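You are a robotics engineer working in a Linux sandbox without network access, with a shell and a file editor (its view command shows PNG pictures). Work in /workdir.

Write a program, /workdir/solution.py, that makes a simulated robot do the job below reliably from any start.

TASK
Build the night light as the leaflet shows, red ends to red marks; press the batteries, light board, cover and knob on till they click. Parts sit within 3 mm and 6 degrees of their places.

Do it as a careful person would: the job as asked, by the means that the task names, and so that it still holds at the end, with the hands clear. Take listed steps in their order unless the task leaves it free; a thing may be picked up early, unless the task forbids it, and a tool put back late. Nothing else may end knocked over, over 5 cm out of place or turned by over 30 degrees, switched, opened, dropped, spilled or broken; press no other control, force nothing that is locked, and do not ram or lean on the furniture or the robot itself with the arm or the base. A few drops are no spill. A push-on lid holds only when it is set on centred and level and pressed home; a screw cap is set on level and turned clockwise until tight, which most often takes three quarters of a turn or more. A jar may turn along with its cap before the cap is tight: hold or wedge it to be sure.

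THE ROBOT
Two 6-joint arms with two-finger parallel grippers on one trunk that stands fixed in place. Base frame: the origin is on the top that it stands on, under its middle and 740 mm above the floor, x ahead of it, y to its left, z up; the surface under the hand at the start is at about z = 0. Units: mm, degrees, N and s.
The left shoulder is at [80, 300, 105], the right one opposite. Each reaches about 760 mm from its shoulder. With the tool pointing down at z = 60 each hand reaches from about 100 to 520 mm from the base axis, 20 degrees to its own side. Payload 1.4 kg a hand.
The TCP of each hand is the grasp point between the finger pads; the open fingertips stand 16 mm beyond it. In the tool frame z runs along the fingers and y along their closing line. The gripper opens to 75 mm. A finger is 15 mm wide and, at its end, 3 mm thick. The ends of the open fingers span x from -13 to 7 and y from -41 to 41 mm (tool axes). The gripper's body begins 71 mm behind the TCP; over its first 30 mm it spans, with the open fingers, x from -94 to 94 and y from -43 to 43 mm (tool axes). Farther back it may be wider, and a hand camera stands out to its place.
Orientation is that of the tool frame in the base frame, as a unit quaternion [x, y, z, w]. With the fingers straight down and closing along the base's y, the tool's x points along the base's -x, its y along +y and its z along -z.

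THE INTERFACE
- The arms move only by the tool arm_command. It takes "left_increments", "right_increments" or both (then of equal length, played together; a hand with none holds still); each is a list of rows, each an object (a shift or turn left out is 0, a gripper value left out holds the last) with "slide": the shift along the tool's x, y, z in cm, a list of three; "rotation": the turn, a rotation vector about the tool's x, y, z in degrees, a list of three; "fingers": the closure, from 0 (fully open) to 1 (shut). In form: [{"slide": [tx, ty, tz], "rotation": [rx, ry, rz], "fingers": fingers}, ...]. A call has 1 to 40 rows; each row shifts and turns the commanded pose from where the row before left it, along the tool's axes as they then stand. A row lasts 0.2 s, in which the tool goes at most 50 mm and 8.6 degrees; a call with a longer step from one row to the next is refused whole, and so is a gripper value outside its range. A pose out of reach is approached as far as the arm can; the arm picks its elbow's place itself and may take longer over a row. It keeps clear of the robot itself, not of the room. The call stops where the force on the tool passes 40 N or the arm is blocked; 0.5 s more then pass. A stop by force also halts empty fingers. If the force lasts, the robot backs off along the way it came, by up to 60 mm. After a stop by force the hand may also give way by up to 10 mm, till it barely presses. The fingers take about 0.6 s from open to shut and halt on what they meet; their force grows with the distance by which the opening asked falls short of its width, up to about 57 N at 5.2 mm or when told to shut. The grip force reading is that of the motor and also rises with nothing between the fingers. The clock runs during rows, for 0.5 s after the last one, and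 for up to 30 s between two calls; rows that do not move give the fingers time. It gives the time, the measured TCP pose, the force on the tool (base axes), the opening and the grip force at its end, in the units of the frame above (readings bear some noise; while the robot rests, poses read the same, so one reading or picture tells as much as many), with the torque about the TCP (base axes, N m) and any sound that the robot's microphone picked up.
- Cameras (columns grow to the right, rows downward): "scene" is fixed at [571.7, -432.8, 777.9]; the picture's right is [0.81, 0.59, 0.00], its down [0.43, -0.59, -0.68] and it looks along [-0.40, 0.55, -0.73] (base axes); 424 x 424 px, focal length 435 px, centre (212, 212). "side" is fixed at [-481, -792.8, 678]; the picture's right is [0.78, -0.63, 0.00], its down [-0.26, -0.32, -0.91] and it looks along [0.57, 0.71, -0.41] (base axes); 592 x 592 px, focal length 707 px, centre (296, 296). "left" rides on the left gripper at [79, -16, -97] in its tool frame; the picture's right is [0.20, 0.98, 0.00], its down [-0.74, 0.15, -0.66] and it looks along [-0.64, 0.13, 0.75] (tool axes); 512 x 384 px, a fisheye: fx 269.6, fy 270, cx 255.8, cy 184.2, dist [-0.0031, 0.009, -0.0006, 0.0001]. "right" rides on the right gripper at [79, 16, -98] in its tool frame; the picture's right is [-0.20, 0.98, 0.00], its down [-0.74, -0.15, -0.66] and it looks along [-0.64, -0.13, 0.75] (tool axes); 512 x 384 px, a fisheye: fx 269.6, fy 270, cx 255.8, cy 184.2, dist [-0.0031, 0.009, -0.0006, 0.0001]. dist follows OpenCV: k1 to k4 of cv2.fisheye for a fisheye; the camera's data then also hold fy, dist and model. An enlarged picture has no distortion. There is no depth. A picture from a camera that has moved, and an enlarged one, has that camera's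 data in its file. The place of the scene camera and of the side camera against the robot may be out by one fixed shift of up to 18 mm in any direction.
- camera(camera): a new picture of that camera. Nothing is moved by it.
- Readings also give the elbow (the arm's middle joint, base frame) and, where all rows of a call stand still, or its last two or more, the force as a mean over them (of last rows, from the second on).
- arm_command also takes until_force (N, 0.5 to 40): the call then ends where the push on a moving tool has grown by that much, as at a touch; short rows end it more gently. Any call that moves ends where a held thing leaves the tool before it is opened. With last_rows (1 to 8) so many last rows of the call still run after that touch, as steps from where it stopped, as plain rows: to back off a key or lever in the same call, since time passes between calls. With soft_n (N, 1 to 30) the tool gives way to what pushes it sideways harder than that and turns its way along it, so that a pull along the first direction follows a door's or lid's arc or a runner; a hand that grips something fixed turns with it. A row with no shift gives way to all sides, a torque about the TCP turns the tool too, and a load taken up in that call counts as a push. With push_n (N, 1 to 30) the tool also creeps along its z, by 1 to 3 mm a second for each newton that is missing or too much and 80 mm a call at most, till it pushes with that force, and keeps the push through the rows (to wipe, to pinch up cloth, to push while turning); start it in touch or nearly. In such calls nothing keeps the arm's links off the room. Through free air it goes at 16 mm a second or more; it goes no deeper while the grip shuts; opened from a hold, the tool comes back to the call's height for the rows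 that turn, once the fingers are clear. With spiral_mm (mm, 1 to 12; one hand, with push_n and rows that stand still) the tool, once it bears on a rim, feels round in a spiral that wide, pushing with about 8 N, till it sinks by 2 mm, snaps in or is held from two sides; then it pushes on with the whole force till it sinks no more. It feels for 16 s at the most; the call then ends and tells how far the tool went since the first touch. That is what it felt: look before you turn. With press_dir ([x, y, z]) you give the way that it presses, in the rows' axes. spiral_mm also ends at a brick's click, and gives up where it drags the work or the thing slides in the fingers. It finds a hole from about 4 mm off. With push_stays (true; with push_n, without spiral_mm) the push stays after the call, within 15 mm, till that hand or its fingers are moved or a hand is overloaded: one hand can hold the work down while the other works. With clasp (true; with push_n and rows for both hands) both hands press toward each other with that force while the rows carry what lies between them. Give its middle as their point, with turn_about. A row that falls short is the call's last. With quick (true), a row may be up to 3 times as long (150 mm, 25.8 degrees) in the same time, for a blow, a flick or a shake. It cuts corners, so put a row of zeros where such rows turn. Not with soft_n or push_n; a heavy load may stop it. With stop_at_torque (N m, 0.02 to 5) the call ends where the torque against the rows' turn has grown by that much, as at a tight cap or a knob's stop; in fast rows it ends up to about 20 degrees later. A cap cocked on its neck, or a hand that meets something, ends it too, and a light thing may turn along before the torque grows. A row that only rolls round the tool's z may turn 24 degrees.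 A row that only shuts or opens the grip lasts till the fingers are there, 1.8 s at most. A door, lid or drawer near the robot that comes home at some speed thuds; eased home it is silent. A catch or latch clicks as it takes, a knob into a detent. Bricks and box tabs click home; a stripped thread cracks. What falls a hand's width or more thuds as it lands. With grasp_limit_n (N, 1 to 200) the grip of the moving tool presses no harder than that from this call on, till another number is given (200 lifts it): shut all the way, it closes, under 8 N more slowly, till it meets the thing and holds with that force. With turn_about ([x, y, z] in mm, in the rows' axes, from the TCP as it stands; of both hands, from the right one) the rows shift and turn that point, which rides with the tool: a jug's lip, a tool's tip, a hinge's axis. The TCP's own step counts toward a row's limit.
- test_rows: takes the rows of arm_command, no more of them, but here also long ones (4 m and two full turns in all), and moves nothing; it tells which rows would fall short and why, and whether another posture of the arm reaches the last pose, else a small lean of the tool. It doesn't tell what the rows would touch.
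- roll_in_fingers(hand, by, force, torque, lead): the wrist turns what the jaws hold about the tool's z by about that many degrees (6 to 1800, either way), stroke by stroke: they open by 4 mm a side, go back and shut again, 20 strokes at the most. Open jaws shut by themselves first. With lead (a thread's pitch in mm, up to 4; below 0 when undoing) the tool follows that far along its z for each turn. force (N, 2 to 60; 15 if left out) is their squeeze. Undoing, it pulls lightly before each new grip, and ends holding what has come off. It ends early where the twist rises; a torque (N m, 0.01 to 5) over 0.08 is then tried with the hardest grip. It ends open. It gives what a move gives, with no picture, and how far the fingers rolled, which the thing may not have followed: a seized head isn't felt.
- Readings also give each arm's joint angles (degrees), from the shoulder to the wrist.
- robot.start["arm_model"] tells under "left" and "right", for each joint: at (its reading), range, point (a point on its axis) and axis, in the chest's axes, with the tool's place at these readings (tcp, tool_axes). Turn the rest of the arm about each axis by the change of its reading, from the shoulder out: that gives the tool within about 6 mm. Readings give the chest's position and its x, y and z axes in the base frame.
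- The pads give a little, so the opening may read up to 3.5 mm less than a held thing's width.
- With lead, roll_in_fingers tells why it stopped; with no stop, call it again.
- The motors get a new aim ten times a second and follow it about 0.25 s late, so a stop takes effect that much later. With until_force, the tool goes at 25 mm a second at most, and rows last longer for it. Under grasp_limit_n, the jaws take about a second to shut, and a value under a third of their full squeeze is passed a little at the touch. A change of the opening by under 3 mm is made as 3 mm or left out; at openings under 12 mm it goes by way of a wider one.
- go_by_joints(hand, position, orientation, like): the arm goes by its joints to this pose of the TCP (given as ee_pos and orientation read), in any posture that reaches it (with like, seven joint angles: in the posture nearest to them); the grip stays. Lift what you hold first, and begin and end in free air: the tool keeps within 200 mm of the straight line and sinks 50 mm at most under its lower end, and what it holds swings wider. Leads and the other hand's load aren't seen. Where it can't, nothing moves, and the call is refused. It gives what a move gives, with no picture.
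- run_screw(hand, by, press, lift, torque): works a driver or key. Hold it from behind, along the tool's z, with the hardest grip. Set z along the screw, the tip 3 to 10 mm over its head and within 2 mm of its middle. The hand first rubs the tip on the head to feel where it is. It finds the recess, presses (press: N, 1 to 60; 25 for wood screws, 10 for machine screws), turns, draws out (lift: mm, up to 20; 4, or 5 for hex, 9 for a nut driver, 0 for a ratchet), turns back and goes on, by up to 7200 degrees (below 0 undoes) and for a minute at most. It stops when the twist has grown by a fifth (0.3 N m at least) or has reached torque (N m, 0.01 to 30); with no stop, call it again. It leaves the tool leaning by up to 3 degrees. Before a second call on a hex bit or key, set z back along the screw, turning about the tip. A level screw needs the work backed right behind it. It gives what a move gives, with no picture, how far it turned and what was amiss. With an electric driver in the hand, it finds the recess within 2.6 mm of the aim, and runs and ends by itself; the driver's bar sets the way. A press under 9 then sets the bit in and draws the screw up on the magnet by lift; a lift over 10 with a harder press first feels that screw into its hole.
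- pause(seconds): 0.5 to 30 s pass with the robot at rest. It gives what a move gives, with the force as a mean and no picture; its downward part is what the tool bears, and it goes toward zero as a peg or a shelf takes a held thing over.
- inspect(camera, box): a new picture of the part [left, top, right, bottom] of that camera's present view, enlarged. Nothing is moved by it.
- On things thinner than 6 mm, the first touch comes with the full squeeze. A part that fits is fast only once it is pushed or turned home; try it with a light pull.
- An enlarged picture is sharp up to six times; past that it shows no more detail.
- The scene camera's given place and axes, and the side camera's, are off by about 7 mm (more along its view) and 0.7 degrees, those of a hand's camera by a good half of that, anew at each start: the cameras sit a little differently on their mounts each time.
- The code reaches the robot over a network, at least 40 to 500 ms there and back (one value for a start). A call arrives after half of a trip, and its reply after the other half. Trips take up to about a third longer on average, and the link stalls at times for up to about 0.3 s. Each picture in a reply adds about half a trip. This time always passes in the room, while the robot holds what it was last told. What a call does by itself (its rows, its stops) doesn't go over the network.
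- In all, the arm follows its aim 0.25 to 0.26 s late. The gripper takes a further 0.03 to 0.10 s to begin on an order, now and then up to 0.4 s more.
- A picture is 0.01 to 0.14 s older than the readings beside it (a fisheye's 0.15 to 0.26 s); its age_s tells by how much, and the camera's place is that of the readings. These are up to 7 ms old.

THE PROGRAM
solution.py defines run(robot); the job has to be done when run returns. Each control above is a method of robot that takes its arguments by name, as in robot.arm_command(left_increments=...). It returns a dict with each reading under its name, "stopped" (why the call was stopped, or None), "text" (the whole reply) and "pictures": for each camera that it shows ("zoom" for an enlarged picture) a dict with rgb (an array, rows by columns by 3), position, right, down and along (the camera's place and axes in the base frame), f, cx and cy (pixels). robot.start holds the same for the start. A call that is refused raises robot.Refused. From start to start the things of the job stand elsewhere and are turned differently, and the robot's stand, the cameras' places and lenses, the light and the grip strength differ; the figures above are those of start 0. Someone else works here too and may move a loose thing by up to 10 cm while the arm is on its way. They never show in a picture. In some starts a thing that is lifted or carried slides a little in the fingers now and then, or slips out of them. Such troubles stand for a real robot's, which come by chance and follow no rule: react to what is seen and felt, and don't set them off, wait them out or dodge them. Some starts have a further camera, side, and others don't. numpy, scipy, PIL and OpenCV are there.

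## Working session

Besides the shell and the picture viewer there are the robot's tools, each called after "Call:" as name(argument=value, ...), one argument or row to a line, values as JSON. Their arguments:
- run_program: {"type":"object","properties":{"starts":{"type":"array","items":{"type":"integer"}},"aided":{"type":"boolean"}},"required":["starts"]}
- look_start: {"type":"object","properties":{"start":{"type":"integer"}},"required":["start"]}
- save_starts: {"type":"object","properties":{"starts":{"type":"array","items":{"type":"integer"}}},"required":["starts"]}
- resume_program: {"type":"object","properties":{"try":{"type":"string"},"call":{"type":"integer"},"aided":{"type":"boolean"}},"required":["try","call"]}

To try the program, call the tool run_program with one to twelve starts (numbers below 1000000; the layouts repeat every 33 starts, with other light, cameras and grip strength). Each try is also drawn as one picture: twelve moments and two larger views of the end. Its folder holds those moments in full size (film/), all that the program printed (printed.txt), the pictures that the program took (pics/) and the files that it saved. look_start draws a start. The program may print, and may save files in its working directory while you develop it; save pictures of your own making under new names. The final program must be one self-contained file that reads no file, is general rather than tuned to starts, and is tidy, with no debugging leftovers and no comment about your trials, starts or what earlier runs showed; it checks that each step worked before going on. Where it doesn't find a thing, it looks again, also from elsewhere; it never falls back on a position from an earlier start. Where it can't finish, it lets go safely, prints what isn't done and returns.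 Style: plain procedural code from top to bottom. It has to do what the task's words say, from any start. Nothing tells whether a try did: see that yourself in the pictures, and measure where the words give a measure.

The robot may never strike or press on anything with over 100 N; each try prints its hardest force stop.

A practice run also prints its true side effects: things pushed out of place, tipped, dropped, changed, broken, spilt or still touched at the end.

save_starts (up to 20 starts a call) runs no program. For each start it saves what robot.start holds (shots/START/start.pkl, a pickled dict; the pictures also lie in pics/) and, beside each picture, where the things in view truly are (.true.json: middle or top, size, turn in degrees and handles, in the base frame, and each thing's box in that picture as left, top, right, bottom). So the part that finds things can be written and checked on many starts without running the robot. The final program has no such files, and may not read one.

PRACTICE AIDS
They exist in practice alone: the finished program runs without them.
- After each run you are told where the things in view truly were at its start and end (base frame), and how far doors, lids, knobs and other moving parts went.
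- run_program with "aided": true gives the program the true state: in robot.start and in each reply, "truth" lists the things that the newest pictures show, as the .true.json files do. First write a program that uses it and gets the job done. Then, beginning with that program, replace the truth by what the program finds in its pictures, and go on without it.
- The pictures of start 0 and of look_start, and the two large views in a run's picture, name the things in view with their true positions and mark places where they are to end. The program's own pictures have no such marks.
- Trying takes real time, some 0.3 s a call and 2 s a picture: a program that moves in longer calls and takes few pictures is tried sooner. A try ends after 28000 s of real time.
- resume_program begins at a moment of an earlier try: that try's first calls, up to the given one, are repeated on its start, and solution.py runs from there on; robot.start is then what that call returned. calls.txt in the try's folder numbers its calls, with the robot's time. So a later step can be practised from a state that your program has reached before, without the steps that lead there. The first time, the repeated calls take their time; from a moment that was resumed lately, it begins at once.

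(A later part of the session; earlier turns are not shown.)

```bash
cd /workdir && cat lib/10_geometry.py lib/20_models.py
```

```text
"""Builds the night light: two batteries, light board, cover, knob and four panels go onto the lamp base.

All lengths are in mm. A pose is a 4 x 4 matrix; most functions also take stacks of poses.
"""
import cv2
import numpy as np
from scipy.spatial import ConvexHull
from scipy.spatial.transform import Rotation

X, Y, Z = range(3)
UP = np.array([0.0, 0.0, 1.0])


# ---------------------------------------------------------------- poses

def shift(x=0.0, y=0.0, z=0.0):
    offset = np.stack(np.broadcast_arrays(x, y, z), -1)
    T = np.tile(np.eye(4), offset.shape[:-1] + (1, 1))
    T[..., :3, 3] = offset
    return T


def turn(axis, degrees):
    angle, i, j = np.radians(degrees), (axis + 1) % 3, (axis + 2) % 3
    T = np.tile(np.eye(4), np.shape(angle) + (1, 1))
    T[..., i, i] = T[..., j, j] = np.cos(angle)
    T[..., j, i], T[..., i, j] = np.sin(angle), -np.sin(angle)
    return T


def pose(axes, position):
    T = shift(*position)
    T[:3, :3] = axes
    return T


def inv(T):
    return np.linalg.inv(T)


def apply(T, points):
    return np.asarray(points, float) @ np.swapaxes(T[..., :3, :3], -1, -2) + (T[..., None, :3, 3] if T.ndim > 2 else T[:3, 3])


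def nudge(step):
    """The pose that shifts by step[:3] and turns by the rotation vector step[3:] (degrees)."""
    step = np.asarray(step, float)
    T = shift(step[..., 0], step[..., 1], step[..., 2])
    T[..., :3, :3] = Rotation.from_rotvec(np.radians(step[..., 3:].reshape(-1, 3))).as_matrix().reshape(T.shape[:-2] + (3, 3))
    return T


def gap(A, B):
    """The step, in A's axes, that nudges A to B."""
    D = inv(A) @ B
    spin = Rotation.from_matrix(D[..., :3, :3].reshape(-1, 3, 3)).as_rotvec().reshape(D.shape[:-2] + (3,))
    return np.concatenate([D[..., :3, 3], np.degrees(spin)], -1)


def length(v):
    return np.linalg.norm(v, axis=-1)


def spread(mm, degrees):
    """Covariance of a pose."""
    return np.diag(np.r_[np.broadcast_to(mm, 3), np.broadcast_to(degrees, 3)] ** 2.0)


def ramp(x, low, high):
    return np.clip((x - low) / (high - low), 0.0, 1.0)


# ---------------------------------------------------------------- the arms

SIDE = {"left": 1.0, "right": -1.0}
FOOT = {hand: shift(60, 300 * side, 105) for hand, side in SIDE.items()}
SHOULDER, UPPER, FORE, BEND, WRIST = 20.0, 264.0, 252.25, 13.75, 74.0
WRIST_TO_TCP = shift(44.0, 0, 166.3)
JOINT_RANGE = np.array([(-148, 148), (-88, 118), (24, 175), (-88, 88), (-80, 80), (-118, 118)]).T
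DOWN = turn(Y, 180)
PAD = shift(z=10)


def frames(q, hand):
    """Frames of the upper arm, forearm, wrist link, roll housing and tool at the joint angles q."""
    q = np.moveaxis(np.asarray(q, float), -1, 0)
    upper = FOOT[hand] @ turn(Z, q[0]) @ shift(SHOULDER) @ turn(Y, q[1])
    fore = upper @ shift(z=UPPER) @ turn(Y, q[2] - BEND)
    wrist = fore @ shift(z=FORE) @ turn(Y, q[3] + BEND)
    housing = wrist @ shift(z=WRIST) @ turn(X, q[4])
    return upper, fore, wrist, housing, housing @ turn(Z, q[5]) @ WRIST_TO_TCP


def solve_joints(tool, hand):
    """Elbow-up joint angles for a tool pose; where the arm is too short, the elbow is straight."""
    W = inv(FOOT[hand]) @ tool @ inv(WRIST_TO_TCP)
    swing = np.degrees(np.arctan2(W[..., 1, 3], W[..., 0, 3]))
    M = turn(Z, -swing) @ W
    pitch = np.arctan2(-M[..., 0, 2], -M[..., 2, 2]) + np.pi
    r, z = M[..., 0, 3] - SHOULDER - WRIST * np.sin(pitch), M[..., 2, 3] - WRIST * np.cos(pitch)
    fold = np.arccos(np.clip((r * r + z * z - UPPER ** 2 - FORE ** 2) / (2 * UPPER * FORE), -1, 1))
    lift = np.arctan2(r, z) - np.arctan2(FORE * np.sin(fold), UPPER + FORE * np.cos(fold))
    tilt, roll = -np.arcsin(np.clip(M[..., 1, 2], -1, 1)), np.arctan2(M[..., 1, 0], M[..., 1, 1])
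    lift, fold, pitch, tilt, roll = np.degrees([lift, fold, pitch, tilt, roll])
    return np.stack([swing, lift, fold + BEND, pitch - lift - fold - BEND, tilt, roll], -1)


def joint_room(q):
    """Degrees by which the joints stay inside their working ranges."""
    return np.minimum(q - JOINT_RANGE[0], JOINT_RANGE[1] - q).min(-1)


# An arm's errors: joint offsets, the pose of its foot, the sag of four joints, and what is left over at the tool.
ARM_SPREAD = np.r_[2, 2, 2, 3.5, 3, 3, 12, 8, 8, 1, 1.5, 0.3, 0.4, 0.4, 1.5, 1.5, 0.7, 0.7, 0.7, 0.22, 0.22, 0.22]
OFFSETS, STAND, SAG, LEFT_OVER = slice(0, 6), slice(6, 12), slice(12, 16), slice(16, 22)


def joint_errors(errors, q, hand):
    *links, tool = frames(q, hand)
    weight = tool[..., :3, :] @ [-35, 0, -90, 1]
    levers = [np.cross(link[..., :3, axis], weight - link[..., :3, 3])[..., 2] for link, axis in zip(links, (Y, Y, Y, X))]
    sag = -errors[..., SAG] * np.stack(levers, -1) / 300
    return errors[..., OFFSETS] + np.concatenate([0 * sag[..., :1], sag, 0 * sag[..., :1]], -1)


def true_frames(errors, q, hand):
    """Where the links and the tool truly are when the joints read q."""
    stand = FOOT[hand] @ nudge(errors[..., STAND]) @ inv(FOOT[hand])
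    *links, tool = (stand @ link for link in frames(q + joint_errors(errors, q, hand), hand))
    return links + [tool @ nudge(errors[..., LEFT_OVER])]


def true_joints(errors, tool, hand):
    """What the joints must read for the tool to be truly at this pose."""
    stand = FOOT[hand] @ nudge(errors[STAND]) @ inv(FOOT[hand])
    q = solve_joints(inv(stand) @ tool @ inv(nudge(errors[LEFT_OVER])), hand)
    return q - joint_errors(errors, q - errors[OFFSETS], hand)


# ---------------------------------------------------------------- shapes made of convex solids

# name: log(R/G), log(B/G) and log brightness against the grey table, and the spread of the hue in degrees
COLOURS = {
    "table": (0, 0, 0, 0), "dark": (0, 0, -1.2, 0), "white": (0, 0, 0.3, 0), "metal": (0, 0, -0.1, 0),
    "shade": (0, 0, -1.0, 0), "red": (0.9, -0.05, -0.7, 16), "orange": (0.55, -0.55, -0.4, 22),
    "wood": (0.16, -0.40, -0.1, 16), "yellow": (0.17, -0.8, -0.1, 14), "brown": (0.33, -0.30, -0.9, 14),
    "green": (-0.6, -0.6, -0.7, 14), "cell": (-0.5, -0.28, -0.8, 16), "blue": (-0.45, 0.52, -0.5, 20),
    "purple": (0.38, 0.62, -0.7, 22), "paper": (0, 0, 0.2, 0)}
NAMES = list(COLOURS)
TONES = np.array(list(COLOURS.values()), float)
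CHROMA = np.exp(TONES[:, :3] @ [[2, -1, -1], [-1, -1, 2], [3, 3, 3]] / 3) @ (np.eye(3) - 1 / 3)


def box(x, y, z):
    return np.array([(i, j, k) for i in x for j in y for k in z], float)


def drum(x, y, z, radius, sides=24):
    """An upright cylinder."""
    a = np.arange(sides) * 2 * np.pi / sides
    return np.array([(x + radius * np.cos(t), y + radius * np.sin(t), k) for k in z for t in a])


def patch(x, y, z):
    """A printed mark on a level face."""
    return box(x, y, (z, z + 0.05))


def model_of(solids):
    """Planes and edges of a list of (corner points, colour name)."""
    planes, first, ends, normals, owner, count = [], [], [], [], [], 0
    for n, (points, _) in enumerate(solids):
        hull = ConvexHull(points)
        eq = hull.equations
        face = (np.abs(eq[:, None] - eq[None]).max(-1) < 1e-6).argmax(1)
        first.append(sum(map(len, planes)))
        planes.append(eq[np.unique(face)])
        for i, beside in enumerate(hull.neighbors):
            for k, j in enumerate(beside):
                if i < j and face[i] != face[j]:
                    ends.append(count + np.delete(hull.simplices[i], k))
                    normals.append((eq[i, :3], eq[j, :3]))
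                    owner.append(n)
        count += len(points)
    return {"points": np.vstack([p for p, _ in solids]), "planes": np.vstack(planes).astype(np.float32),
            "first": np.array(first), "ends": np.array(ends), "normals": np.array(normals), "owner": np.array(owner),
            "colour": np.array([NAMES.index(c) for _, c in solids])}


# ---------------------------------------------------------------- the kit

PANELS = {"wave": "blue", "hill": "green", "mountain": "purple", "sun": "orange"}
BATTERIES = ("first battery", "second battery")
SLOT_Y, RACK_Y, TAB = (2.5, 13.5, 24.5, 35.5), (-69, -23, 23, 69), 14.0
SHEET = shift(y=-96.5) @ turn(X, 62)


def base_solids():
    solids = [(box((-75, 75), (-50, 50), (0, 10)), "wood"),
              (np.vstack([box((-71.6, 71.6), (-46.6, 46.6), (10, 13)), box((-68.6, 68.6), (-43.6, 43.6), (16,))]), "dark"),
              (patch((-56.2, -48), (2.9, 35.1), 16), "red"), (drum(0, -28, (16, 30), 7.4, 12), "dark"),
              (drum(0, -28, (30, 30.5), 7.4, 12), "metal"), (drum(0, -28, (30.5, 53), 3, 12), "metal")]
    for side in (-1, 1):
        x = 40.1 * side
        solids += [(patch((-37.2, -26.9), (19 + 2.9 * side, 19 + 9.1 * side), 16), "yellow"),
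                   (patch((x - 25.2, x - 16), (-11.7, -9.5), 16), "white"),
                   (patch((x + 16.1, x + 23.5), (-10, -7.3), 16), "red"), (patch((x + 18.5, x + 21.1), (-12.3, -4.9), 16), "red"),
                   (box((x + 25.8, x + 28.5), (-33.9, -22.1), (16, 30.7)), "red"),
                   (box((x - 25.8, x - 28.5), (-33.9, -22.1), (16, 30.7)), "metal"),
                   (box((-44.5, 44.5), (19 + 19 * side, 19 + 22.3 * side), (16, 19)), "dark"),
                   (box((41 * side, 44.5 * side), (0, 38), (16, 19)), "dark")]
        solids += [(box((x + 18 * a, x + 24 * a), (-28 + 7.6 * b, -28 + 10 * b), (16, 26)), "dark")
                   for a in (-1, 1) for b in (-1, 1)]
    return solids


def cover_solids():
    slots = [(patch((-30.5, 30.5), (y - 2.45, y + 2.45), 43.2), "shade") for y in SLOT_Y]
    return [(box((-75, 75), (-50, 50), (0, 31.8)), "wood"), (box((-42, 42), (-5.7, 43.7), (31.8, 43.2)), "wood"),
            (drum(0, -28, (31.8, 31.85), 4.55, 12), "shade")] + slots


def board_solids():
    diodes = [(patch((x - 1.8, x + 1.8), (y - 1.85, y + 1.85), 14.3), "yellow")
              for x in -21 + 10.41 * np.arange(6) for y in (-7.77, 7.77)]
    return [(box((-40, 40), (-18, 18), (0, 14.25)), "white"), (patch((-37.8, -28.6), (-16.2, 16.2), 14.3), "red")] + diodes


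def battery_solids():
    return [(drum(0, 0, ends, 7.1)[:, [2, 0, 1]], colour) for ends, colour in (((-25, 10.35), "cell"), ((10.35, 24.25), "red"))]


def knob_solids():
    return [(np.vstack([drum(0, 0, (0, 15), 10.9), drum(0, 0, (17,), 9.4)]), "dark")]


def panel_top(name, x):
    """Height of a panel's upper edge over the foot of its tab."""
    x = np.abs(x)
    if name == "wave":
        return 45 + 4 * np.cos(2 * np.pi * x / 30)
    if name == "hill":
        return 64 - 9 * np.cos(2 * np.pi * x / 70)
    if name == "mountain":
        return np.interp(x, (0, 22, 38, 60), (100, 78, 90, 70))
    return np.where(x <= 42, 86 + np.sqrt(np.maximum(42 ** 2 - x ** 2, 0)), 80)


def slab(outline):
    return np.array([(x, y, z) for x, z in outline for y in (-2, 2)], float)


def panel_solids(name):
    if name == "sun":
        arc = np.linspace(0, np.pi, 19)
        pieces = [box((-60, 60), (-2, 2), (TAB, 80)), slab([(42, 70), *zip(42 * np.cos(arc), 86 + 42 * np.sin(arc)), (-42, 70)])]
    else:
        x = {"wave": np.linspace(-60, 60, 25), "hill": np.linspace(-60, 60, 19), "mountain": (-60, -38, -22, 0, 22, 38, 60)}[name]
        pieces = [slab([(a, TAB), (b, TAB), (a, panel_top(name, a)), (b, panel_top(name, b))]) for a, b in zip(x, x[1:])]
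    return [(piece, PANELS[name]) for piece in [box((-30, 30), (-2, 2), (0, TAB))] + pieces]


def rack_solids():
    walls = [(box((-35, 35), (y + 2.5 * side, y + 8.5 * side), (6, 19)), "brown") for y in RACK_Y for side in (-1, 1)]
    return [(box((-35, 35), (-87, 87), (0, 6)), "brown")] + walls


def rest_solids():
    return [(box((-32, 32), (-40, 40), (0, 3)), "brown")]


def leaflet_solids():
    return [(apply(SHEET, box((-210, 210), (0, 297), (-3, 0))), "paper")]


def hand_solids(opening):
    """The fingers and the gripper's body in the tool's frame."""
    sections = ((15.5, -4.7, 6.1, 0.1, 2.95), (2, -16.6, 6.15, 0, 5.25), (-13, -30.35, 6.55, 0.9, 7.9),
                (-46, -60.3, 6.2, 2.9, 22.05), (-58, -76.3, 6.2, 3.9, 26.5))
    solids = [(box((-94, 8), (-70, 70), (-92, -58)), "dark")]
    for side in (-1, 1):
        rings = [box((x0, x1), (side * (opening / 2 + y0), side * (opening / 2 + y1)), (z,)) for z, x0, x1, y0, y1 in sections]
        solids += [(np.vstack(pair), "dark") for pair in zip(rings, rings[1:])]
    return solids


SOLIDS = {"leaflet": leaflet_solids(), "base": base_solids(), "cover": cover_solids(), "rack": rack_solids(), "rest": rest_solids(),
          "board": board_solids(), **{name: battery_solids() for name in BATTERIES}, "knob": knob_solids(),
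          **{name: panel_solids(name) for name in PANELS}}
MODELS = {name: model_of(solids) for name, solids in SOLIDS.items()}
PLAIN_COVER = model_of(SOLIDS["cover"][:-len(SLOT_Y)])

# Plainer shapes, to keep clear of.
BULK = {name: model_of([(points, "dark") for points in solids]) for name, solids in {
    "base": [box((-75, 75), (-50, 50), (0, 16)), box((-45, 45), (-3, 41), (0, 19)), box((-7, 7), (-35, -21), (0, 31)),
             box((-3, 3), (-31, -25), (0, 53))]
            + [box((x + 18 * a, x + 29 * a), (-38, -18), (0, 31)) for x in (-40, 40) for a in (-1, 1)],
    "cover": [box((-75, 75), (-50, 50), (0, 32)), box((-42, 42), (-5.7, 43.7), (0, 44))],
    "rack": [box((-35, 35), (-87, 87), (0, 6))] + [box((-35, 35), (y - 8.5, y + 8.5), (0, 19)) for y in RACK_Y],
    "board": [box((-40, 40), (-18, 18), (0, 14.3))],
    **{name: [drum(0, 0, (-25, 25), 7.3, 12)[:, [2, 0, 1]]] for name in BATTERIES}, "knob": [drum(0, 0, (0, 17), 11.2, 12)],
    "rest": [box((-32, 32), (-40, 40), (0, 3))] + [box((8 * a, 24 * a), (-32, 32), (0, 13)) for a in (-1, 1)],
    "leaflet": [np.vstack([box((-218, 218), (-105, 105), (0,)), box((-218, 218), (32, 55), (272,))])],
    "wave": [box((-60, 60), (-2, 2), (0, 49))], "hill": [box((-60, 60), (-2, 2), (0, 73))],
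    "mountain": [slab([(-60, 0), (60, 0), (60, 70), (38, 90), (0, 100), (-38, 90), (-60, 70)])],
    "sun": [box((-60, 60), (-2, 2), (0, 80)), drum(0, 86, (-2, 2), 43, 12)[:, [0, 2, 1]]]}.items()}

# In the order of the leaflet: what each part goes onto, and its place there.
PLACES = {"first battery": ("base", shift(-40.1, -28, 27.5)), "second battery": ("base", shift(40.1, -28, 27.5)),
          "board": ("base", shift(0, 19, 16)), "cover": ("base", shift(0, 0, 10)), "knob": ("cover", shift(0, -28, 33)),
          **{name: ("cover", shift(0, y, 30)) for name, y in zip(PANELS, SLOT_Y)}}
RACKED = {name: ("rack", shift(0, y, 6)) for name, y in zip(PANELS, RACK_Y)}
```

```bash
cd /workdir && cat lib/30_vision.py lib/40_belief.py
```

```text
# ---------------------------------------------------------------- pictures

def log_colour(rgb):
    v = np.log(np.asarray(rgb, np.float32) + 6.0)
    return np.stack([v[..., 0] - v[..., 1], v[..., 2] - v[..., 1], v.mean(-1)], -1)


def table_tone(rgb):
    """Tone of the grey table: the commonest near-neutral colour among the brighter pixels."""
    f = log_colour(cv2.GaussianBlur(rgb, (0, 0), 1.5)[::3, ::3]).reshape(-1, 3)
    f = f[(np.hypot(f[:, 0] - 0.05, f[:, 1] + 0.05) < 0.27) & (f[:, 2] > 4.3)]
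    if len(f) < 100:
        return np.array([0.03, -0.03, 5.0], np.float32)
    tone = np.median(f, 0)
    for _ in range(3):
        near = f[np.hypot(f[:, 0] - tone[0], f[:, 1] - tone[1]) < 0.06]
        tone = np.median(near, 0) if len(near) else tone
    return tone


def prepare(picture, usual=None):
    """A picture with its colours put relative to the table's; usual is the tone that this camera mostly shows."""
    pic = dict(picture)
    rgb = np.ascontiguousarray(picture["rgb"])
    tone = table_tone(rgb)
    if usual is not None and (length(tone[:2] - usual[:2]) > 0.06 or abs(tone[2] - usual[2]) > 0.35):
        tone = usual
    smooth = cv2.GaussianBlur(rgb.astype(np.float32), (0, 0), 0.7)
    pic["tone"] = tone
    pic["feature"] = log_colour(smooth) - tone
    pic["balanced"] = smooth * np.exp(-np.array([tone[0], 0, tone[1]], np.float32) - tone[2])
    pic["size"], pic["open"] = np.array(rgb.shape[1::-1]), np.ones(rgb.shape[:2], np.float32)
    pic["camera"] = pose(np.array([picture["right"], picture["down"], picture["along"]]).T, picture["position"])
    return pic


def project(pic, P):
    """Pixel of points given in the camera's frame."""
    P = np.asarray(P, float)
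    if pic.get("model") == "fisheye":
        r = np.hypot(P[..., 0], P[..., 1]) + 1e-9
        a = np.arctan2(r, P[..., 2])
        k = a * np.polyval(np.r_[pic["dist"][::-1], 1.0], np.minimum(a * a, 2.0)) / r
    else:
        k = 1.0 / np.maximum(P[..., 2], 1e-3)
    return np.stack([pic["cx"] + pic["f"] * k * P[..., 0], pic["cy"] + pic.get("fy", pic["f"]) * k * P[..., 1]], -1) - 0.5


def rays(pic, uv):
    """Unit directions of pixels in the camera's frame."""
    m = (np.asarray(uv, float) + 0.5 - [pic["cx"], pic["cy"]]) / [pic["f"], pic.get("fy", pic["f"])]
    if pic.get("model") == "fisheye":
        r = np.hypot(m[..., 0], m[..., 1]) + 1e-9
        a = r
        for _ in range(3):
            a = r / np.polyval(np.r_[pic["dist"][::-1], 1.0], a * a)
        return np.concatenate([m * (np.sin(a) / r)[..., None], np.cos(a)[..., None]], -1)
    d = np.concatenate([m, np.ones(m.shape[:-1] + (1,))], -1)
    return d / length(d)[..., None]


def inside(pic, uv, border=0.0):
    return np.all((uv >= border) & (uv <= pic["size"] - 1 - border), -1)


def sample(image, uv):
    uv = uv.astype(np.float32)
    return cv2.remap(image, uv[..., 0], uv[..., 1], cv2.INTER_LINEAR, borderMode=cv2.BORDER_REPLICATE)


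def likeness(feature, colour):
    """From 0 to 1: how much these pixels look like the colour with this number."""
    a, b, light = feature[..., 0], feature[..., 1], feature[..., 2]
    ra, rb, _, width = TONES[colour]
    strength, name = np.hypot(a, b), NAMES[colour]
    if width:
        off = np.degrees(np.arctan2(a * rb - b * ra, a * ra + b * rb))
        like = ramp(strength / np.hypot(ra, rb), 0.2, 0.6) * np.exp(-0.5 * (off / width) ** 2)
        return like * ramp(strength, 1.05, 0.8) if name in ("wood", "brown") else like
    grey = ramp(strength, 0.3, 0.15)
    if name == "dark":
        return grey * ramp(light, -0.3, -0.9)
    if name == "shade":
        return ramp(light, -0.3, -0.9)
    if name in ("white", "paper"):
        return grey * ramp(light, -0.5, 0.15)
    return grey * ramp(light, -1.1, -0.6)


def colour_map(pic, colour, blur):
    key = ("map", colour, blur)
    if key not in pic:
        pic[key] = cv2.GaussianBlur(likeness(pic["feature"], colour).astype(np.float32), (0, 0), blur)
    return pic[key]


# ---------------------------------------------------------------- fitting a shape to a picture

def cast_rays(model, T, directions):
    """Distance to the model at pose T (camera frame) along each ray, and the solid that is met (-1: none)."""
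    back = inv(T)
    planes = model["planes"]
    toward = (directions @ back[:3, :3].T).astype(np.float32) @ planes[:, :3].T
    toward[toward == 0] = 1e-9
    t = -(planes[:, :3] @ back[:3, 3].astype(np.float32) + planes[:, 3]) / toward
    enter = np.maximum.reduceat(np.where(toward < 0, t, -np.inf), model["first"], axis=1)
    leave = np.minimum.reduceat(np.where(toward > 0, t, np.inf), model["first"], axis=1)
    enter[(enter > leave) | (enter < 0)] = np.inf
    distance = enter.min(1)
    return distance, np.where(np.isfinite(distance), enter.argmin(1), -1)


def colours_along(scene, directions):
    """Distance, model number and colour that each ray meets first in a list of (model, pose)."""
    distance = np.full(len(directions), np.inf)
    which, colour = np.full(len(directions), -1), np.zeros(len(directions), int)
    for n, (model, T) in enumerate(scene):
        d, solid = cast_rays(model, T, directions)
        nearer = d < distance
        distance[nearer], which[nearer], colour[nearer] = d[nearer], n, model["colour"][solid[nearer]]
    return distance, which, colour


def outline_samples(pic, model, T, others, spacing=7.0):
    """Points on the visible edges where the model's colour changes, with both colours and the edge's normal."""
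    eye = inv(T)[:3, 3]
    A, B = model["points"][model["ends"]].transpose(1, 0, 2)
    facing = np.einsum("ijk,ik->ij", model["normals"], eye - A) > 0
    ahead = (apply(T, A)[:, 2] > 20) & (apply(T, B)[:, 2] > 20)
    edge = np.flatnonzero((facing[:, 0] != facing[:, 1]) & ahead)
    pixels = length(project(pic, apply(T, A[edge])) - project(pic, apply(T, B[edge])))
    count = np.where(pixels > 2.5, np.clip(np.round(pixels / spacing), 1, 120), 0).astype(int)
    edge = np.repeat(edge, count)
    t = (np.arange(len(edge)) - np.repeat(np.cumsum(count) - count, count) + 0.5) / np.repeat(count, count)
    P = A[edge] + t[:, None] * (B - A)[edge]
    uv = project(pic, apply(T, P))
    keep = inside(pic, uv, 4)
    edge, t, P, uv = edge[keep], t[keep], P[keep], uv[keep]
    way = project(pic, apply(T, P + 1e-3 * (B - A)[edge])) - uv
    normal = way[:, ::-1] * [1, -1] / (length(way)[:, None] + 1e-12)
    outward = model["normals"][edge].sum(1)
    normal *= np.sign(np.sum((project(pic, apply(T, P + 0.01 * outward)) - uv) * normal, 1))[:, None]
    probes = rays(pic, uv[None] + np.array([-2.2, -0.3, 0.3, 2.2])[:, None, None] * normal).reshape(-1, 3)
    distance, which, colour = (v.reshape(4, -1) for v in colours_along([(model, T)] + list(others), probes))
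    own, depth = model["colour"][model["owner"][edge]], length(apply(T, P))
    keep = (which[1] == 0) & (colour[0] == own) & (colour[1] == own) & (colour[2] != own) & (colour[2] == colour[3])
    keep &= (distance[1] > depth - 4.0) & (distance[2] > depth - 1.5) & (distance[3] > depth - 4.0)
    for side in (-7.0, 7.0):
        keep &= colours_along(others, rays(pic, uv + side * normal))[0] > depth - 2.0
    return {"edge": edge[keep], "t": t[keep], "P": P[keep], "normal": normal[keep], "own": own[keep], "beyond": colour[2][keep]}


def find_edges(pic, samples, uv, reach):
    """Offset along each sample's normal to the best edge between its two colours, and how sure that is."""
    steps = np.arange(-reach - 3, reach + 4.0)
    line = uv[:, None] + steps[None, :, None] * samples["normal"][:, None]
    across = samples["normal"][:, None, ::-1] * [1.2, -1.2]
    rgb, feature = (sum(sample(pic[k], line + s * across) for s in (-1, 0, 1)) / 3 for k in ("balanced", "feature"))
    signal, score = np.zeros(line.shape[:2]), np.zeros((len(uv), len(steps) - 4))
    for own, beyond in set(zip(samples["own"], samples["beyond"])):
        m = (samples["own"] == own) & (samples["beyond"] == beyond)
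        tinted = [(c, sign) for c, sign in ((own, 1), (beyond, -1)) if TONES[c, 3]]
        brighter = np.sign(TONES[own, 2] - TONES[beyond, 2])
        if not tinted or "shade" in (NAMES[own], NAMES[beyond]) or (NAMES[own], NAMES[beyond]) == ("dark", "wood"):
            signal[m] = brighter * rgb[m].mean(-1)
            light = brighter * feature[m][..., 2]
            score[m] = ramp(light[:, :-4] - light[:, 4:], 0.05, 0.4)
            if NAMES[own] == "dark" and not tinted:
                score[m] *= ramp(np.hypot(feature[m][:, :-4, 0], feature[m][:, :-4, 1]), 0.45, 0.25)
            continue
        hue = CHROMA[own] - CHROMA[beyond]
        signal[m] = rgb[m] @ (hue / length(hue))
        for c, sign in tinted:
            like = sign * likeness(feature[m], c)
            score[m] += ramp(like[:, :-4] - like[:, 4:], 0.05, 0.5) / len(tinted)
    slope = signal[:, 1:-3] - signal[:, 3:-1]
    left, mid, right = slope[:, :-2], slope[:, 1:-1], slope[:, 2:]
    peak = (mid >= left) & (mid > right) & (mid > 0.01)
    offset = steps[3:-3] + np.where(peak, 0.5 * (left - right) / np.minimum(left - 2 * mid + right, -1e-9), 0)
    sure = peak * score[:, 1:-1] * np.sqrt(np.maximum(mid, 0) / (mid.max(1, keepdims=True).clip(1e-6)))
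    sure *= inside(pic, line[:, 3:-3], 2)
    best = (sure * np.exp(-0.5 * (offset / (0.7 * reach)) ** 2)).argmax(1)
    rows = np.arange(len(uv))
    return offset[rows, best], sure[rows, best]


def edge_slopes(pic, T, P, normal):
    """Pixels of the points, and how they move along their normals with each part of a nudge."""
    C = apply(T, P)
    uv = project(pic, C)
    g = np.stack([np.sum((project(pic, C + 0.01 * axis) - uv) * normal, 1) / 0.01 for axis in T[:3, :3].T], 1)
    return uv, np.hstack([g, np.radians(np.cross(P, g))])


def fit_pose(pic, model, T, doubt, others=(), prior=None, reaches=(12, 12, 8, 5, 4, 3)):
    """Refine the model's pose T in the camera's frame by its edges. doubt is the covariance of the prior pose.

    Gives the pose, its covariance, the share of its edge points that were found, and their number; also the step
    from there to the pose that the edges alone tell, with its covariance (noise)."""
    prior = T if prior is None else prior
    known, close = inv(doubt), max(1.5, 0.3 * pic["f"] / length(T[:3, 3]))
    for n, reach in enumerate(reaches):
        if n % 2 == 0:
            samples = outline_samples(pic, model, T, others)
        if len(samples["P"]) < 8:
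            return {"pose": prior, "doubt": doubt, "share": 0.0, "count": 0}
        uv, J = edge_slopes(pic, T, samples["P"], samples["normal"])
        offset, sure = find_edges(pic, samples, uv, reach)
        step, pull = np.zeros(6), gap(T, prior)
        for scale in (reach, 0.6 * reach, max(0.4 * reach, close), max(0.4 * reach, close)):
            weight = sure * np.maximum(1 - ((offset - J @ step) / (1.5 * scale)) ** 2, 0) ** 2
            weight *= min(1.0, 80.0 / (weight.sum() + 1e-9))
            total = known + J.T @ (weight[:, None] * J)
            step = np.linalg.solve(total, known @ pull + J.T @ (weight * offset))
        T = T @ nudge(step)
        found = (sure > 0.2) & (np.abs(offset - J @ step) < close)
    noise = inv(total - known + 1e-5 * np.eye(6))
    return {"pose": T, "doubt": inv(total), "share": float(found.mean()), "count": int(found.sum()),
            "step": noise @ J.T @ (weight * (offset - J @ step)), "noise": noise}


def match_colours(pic, model, T, others, reach):
    """Slide the model's coloured patches over the picture by up to reach pixels: best score and moved pose."""
    uv = project(pic, apply(T, model["points"]))
    low, high = uv.min(0), uv.max(0)
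    rim = 0.15 * max(high - low)
    low, high = np.maximum(low - rim, -reach), np.minimum(high + rim, pic["size"] + reach)
    if (high - low).min() < 4:
        return 0.0, T
    cell = max(1.0, np.sqrt(np.prod(high - low) / 1500))
    grid = np.stack(np.meshgrid(np.arange(low[0], high[0], cell), np.arange(low[1], high[1], cell)), -1)
    _, solid = cast_rays(model, T, rays(pic, grid).reshape(-1, 3))
    label = np.where(solid >= 0, model["colour"][solid], -1).reshape(grid.shape[:2])
    n = int(np.ceil(reach / cell))
    wide = np.stack(np.meshgrid(*(low[k] + cell * np.arange(-n, label.shape[1 - k] + n) for k in (0, 1))), -1)
    behind = colours_along(others, rays(pic, wide).reshape(-1, 3))[0] > length(apply(T, model["points"])).min()
    seen = (inside(pic, wide) & behind.reshape(wide.shape[:2])).astype(np.float32)
    score, shares = np.zeros((2 * n + 1, 2 * n + 1)), 0.0
    for colour in np.unique(label[label >= 0]):
        area = (label == colour).astype(np.float32)
        ring = cv2.dilate(area, np.ones((7, 7))) - area
        like = sample(colour_map(pic, colour, round(0.5 * cell + 0.5)), wide) * seen
        means = [cv2.matchTemplate(like, m, cv2.TM_CCORR) / (cv2.matchTemplate(seen, m, cv2.TM_CCORR) + 0.25 * m.sum() + 1)
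                 for m in (area, ring)]
        share = min(area.sum(), 25.0) * (1.0 if TONES[colour, 3] or NAMES[colour] == "dark" else 0.3)
        score += 1.25 * share * (means[0] - means[1])
        shares += share
    if not shares:
        return 0.0, T
    v, u = np.unravel_index(score.argmax(), score.shape)
    middle = (low + high) / 2
    a, b = rays(pic, middle), rays(pic, middle + cell * np.array([u - n, v - n]))
    return float(score.max() / shares), nudge(np.r_[0, 0, 0, np.degrees(np.cross(a, b))]) @ T


# ---------------------------------------------------------------- what is known: one Kalman filter for arms and things

ARM_PART = {hand: np.arange(22) + 22 * n for n, hand in enumerate(SIDE)}
THING_PART = {name: np.arange(6) + 44 + 6 * n for n, name in enumerate(MODELS)}


def arm_errors(job, hand):
    return job["state"][ARM_PART[hand]]


def tool_pose(job, hand):
    return true_frames(arm_errors(job, hand), job["arms"][hand]["q"], hand)[-1]


def camera_pose(job, hand):
    return tool_pose(job, hand) @ job["arms"][hand]["mount"]


def held_pose(job, hand):
    return tool_pose(job, hand) @ job["arms"][hand]["grip"]


def anchor_of(job, name):
    """The thing with a pose of its own that this one is or sits on, and its place there."""
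    return job["fitted"].get(name, (name, np.eye(4)))


def thing_pose(job, name):
    anchor, place = anchor_of(job, name)
    return job["anchors"][anchor] @ nudge(job["state"][THING_PART[anchor]]) @ place


def thing_poses(job):
    """Poses of all the things that are known and in no hand."""
    carried = [name for name, (holder, _) in job["fitted"].items() if holder in job["anchors"]]
    return {name: thing_pose(job, name) for name in (*job["anchors"], *carried)}


def expect(job, name, T, doubt):
    """Forget what was known of a thing, and take it to be about at T."""
    part = THING_PART[name]
    job["fitted"].pop(name, None)
    job["anchors"][name], job["state"][part] = T, 0
    job["doubt"][part], job["doubt"][:, part] = 0, 0
    job["doubt"][np.ix_(part, part)] = doubt


def forget(job, name):
    job["anchors"].pop(name, None)
    job["fitted"].pop(name, None)


def lose(job, name):
    """A thing is not where it was expected; it is to be sought from there."""
    job["last seen"][name] = thing_pose(job, name)[:3, 3]
    forget(job, name)


def whole(job, name):
    """The shape of a thing with all that sits on it."""
    parts = [(name, np.eye(4))] + [(part, place) for part, (holder, place) in job["fitted"].items() if holder == name]
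    return model_of([(apply(place, points), colour) for part, place in parts for points, colour in SOLIDS[part]])


def place_of(job, name):
    holder, place = job["goals"][name]
    return thing_pose(job, holder) @ place


def at_place(job, name):
    return anchor_of(job, name)[0] == anchor_of(job, job["goals"][name][0])[0]


def loosen(job, name, mm, degrees):
    """Allow for a thing having slid on the table."""
    anchor = anchor_of(job, name)[0]
    part, axes = THING_PART[anchor], np.kron(np.eye(2), thing_pose(job, anchor)[:3, :3])
    job["doubt"][np.ix_(part, part)] += axes.T @ spread((mm, mm, 0), (0, 0, 0 if name == "knob" else degrees)) @ axes


def holds_out(job, hand):
    """Whether both hands are at work on a part that this one holds."""
    return job["arms"][hand]["holds"] in job["anchors"]


def predict(job, hand, name, state, q=None):
    """A thing's pose in the frame of a hand's camera, and how that depends on the state."""
    (anchor, place), arm = anchor_of(job, name), job["arms"][hand]
    part = np.r_[ARM_PART[hand], THING_PART[anchor]]
    states = state[part] + 0.01 * np.eye(29, 28, -1)
    cameras = true_frames(states[:, :22], np.tile(arm["q"] if q is None else q, (29, 1)), hand)[-1] @ arm["mount"]
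    T = inv(cameras) @ job["anchors"][anchor] @ nudge(states[:, 22:]) @ place
    slopes = np.zeros((6, len(state)))
    slopes[:, part] = gap(T[0], T[1:]).T / 0.01
    return T[0], slopes


def play_of(job, name):
    """Covariance of a part's pose against the thing that it sits on."""
    if name not in job["fitted"]:
        return spread(0, 0)
    return spread((1, 0.5, 0.5), (2, 0.5, 0.7)) if name in PANELS else spread(0.6, 1)


def renew_left_over(job, hand):
    """The unexplained part of an arm's error holds only near where it was last seen."""
    arm, part = job["arms"][hand], ARM_PART[hand][LEFT_OVER]
    keep = 0.8 * np.exp(-length((arm["q"] - arm["looked from"]) * JOINT_TRAVEL) / 200)
    arm["looked from"] = arm["q"]
    job["state"][part] *= keep
    job["doubt"][part] *= keep
    job["doubt"][:, part] *= keep
    job["doubt"][part, part] += (1 - keep ** 2) * ARM_SPREAD[LEFT_OVER] ** 2


def believe(job, hand, name, fit, limit=80):
    """Take in a thing's fitted pose, unless it is too unlike what was expected."""
    state, doubt = job["state"], job["doubt"]
    size, eye = np.ptp(MODELS[name]["points"], axis=0).max(), inv(fit["pose"])[:3, 3]
    depth = np.r_[eye, 0, 0, 0] * (0.3 + length(eye) / 500) / size
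    noise = fit["noise"] + np.outer(depth, depth) + spread(0.15 + length(eye) / 2000, 0.05 + (10 + length(eye) / 10) / size)
    noise += play_of(job, name)
    for _ in range(3):
        T, slopes = predict(job, hand, name, state)
        surprise = gap(T, fit["pose"]) + fit["step"] + slopes @ (state - job["state"])
        weight = inv(slopes @ doubt @ slopes.T + noise)
        oddness = surprise @ weight @ surprise
        if oddness > 16:
            weight = inv(slopes @ doubt @ slopes.T + noise * oddness / 16)
        gain = doubt @ slopes.T @ weight
        state = job["state"] + gain @ surprise
    fit["oddness"] = oddness
    if oddness > limit:
        return False
    doubt = doubt - gain @ slopes @ doubt
    job["state"], job["doubt"] = state, (doubt + doubt.T) / 2
    return True
```

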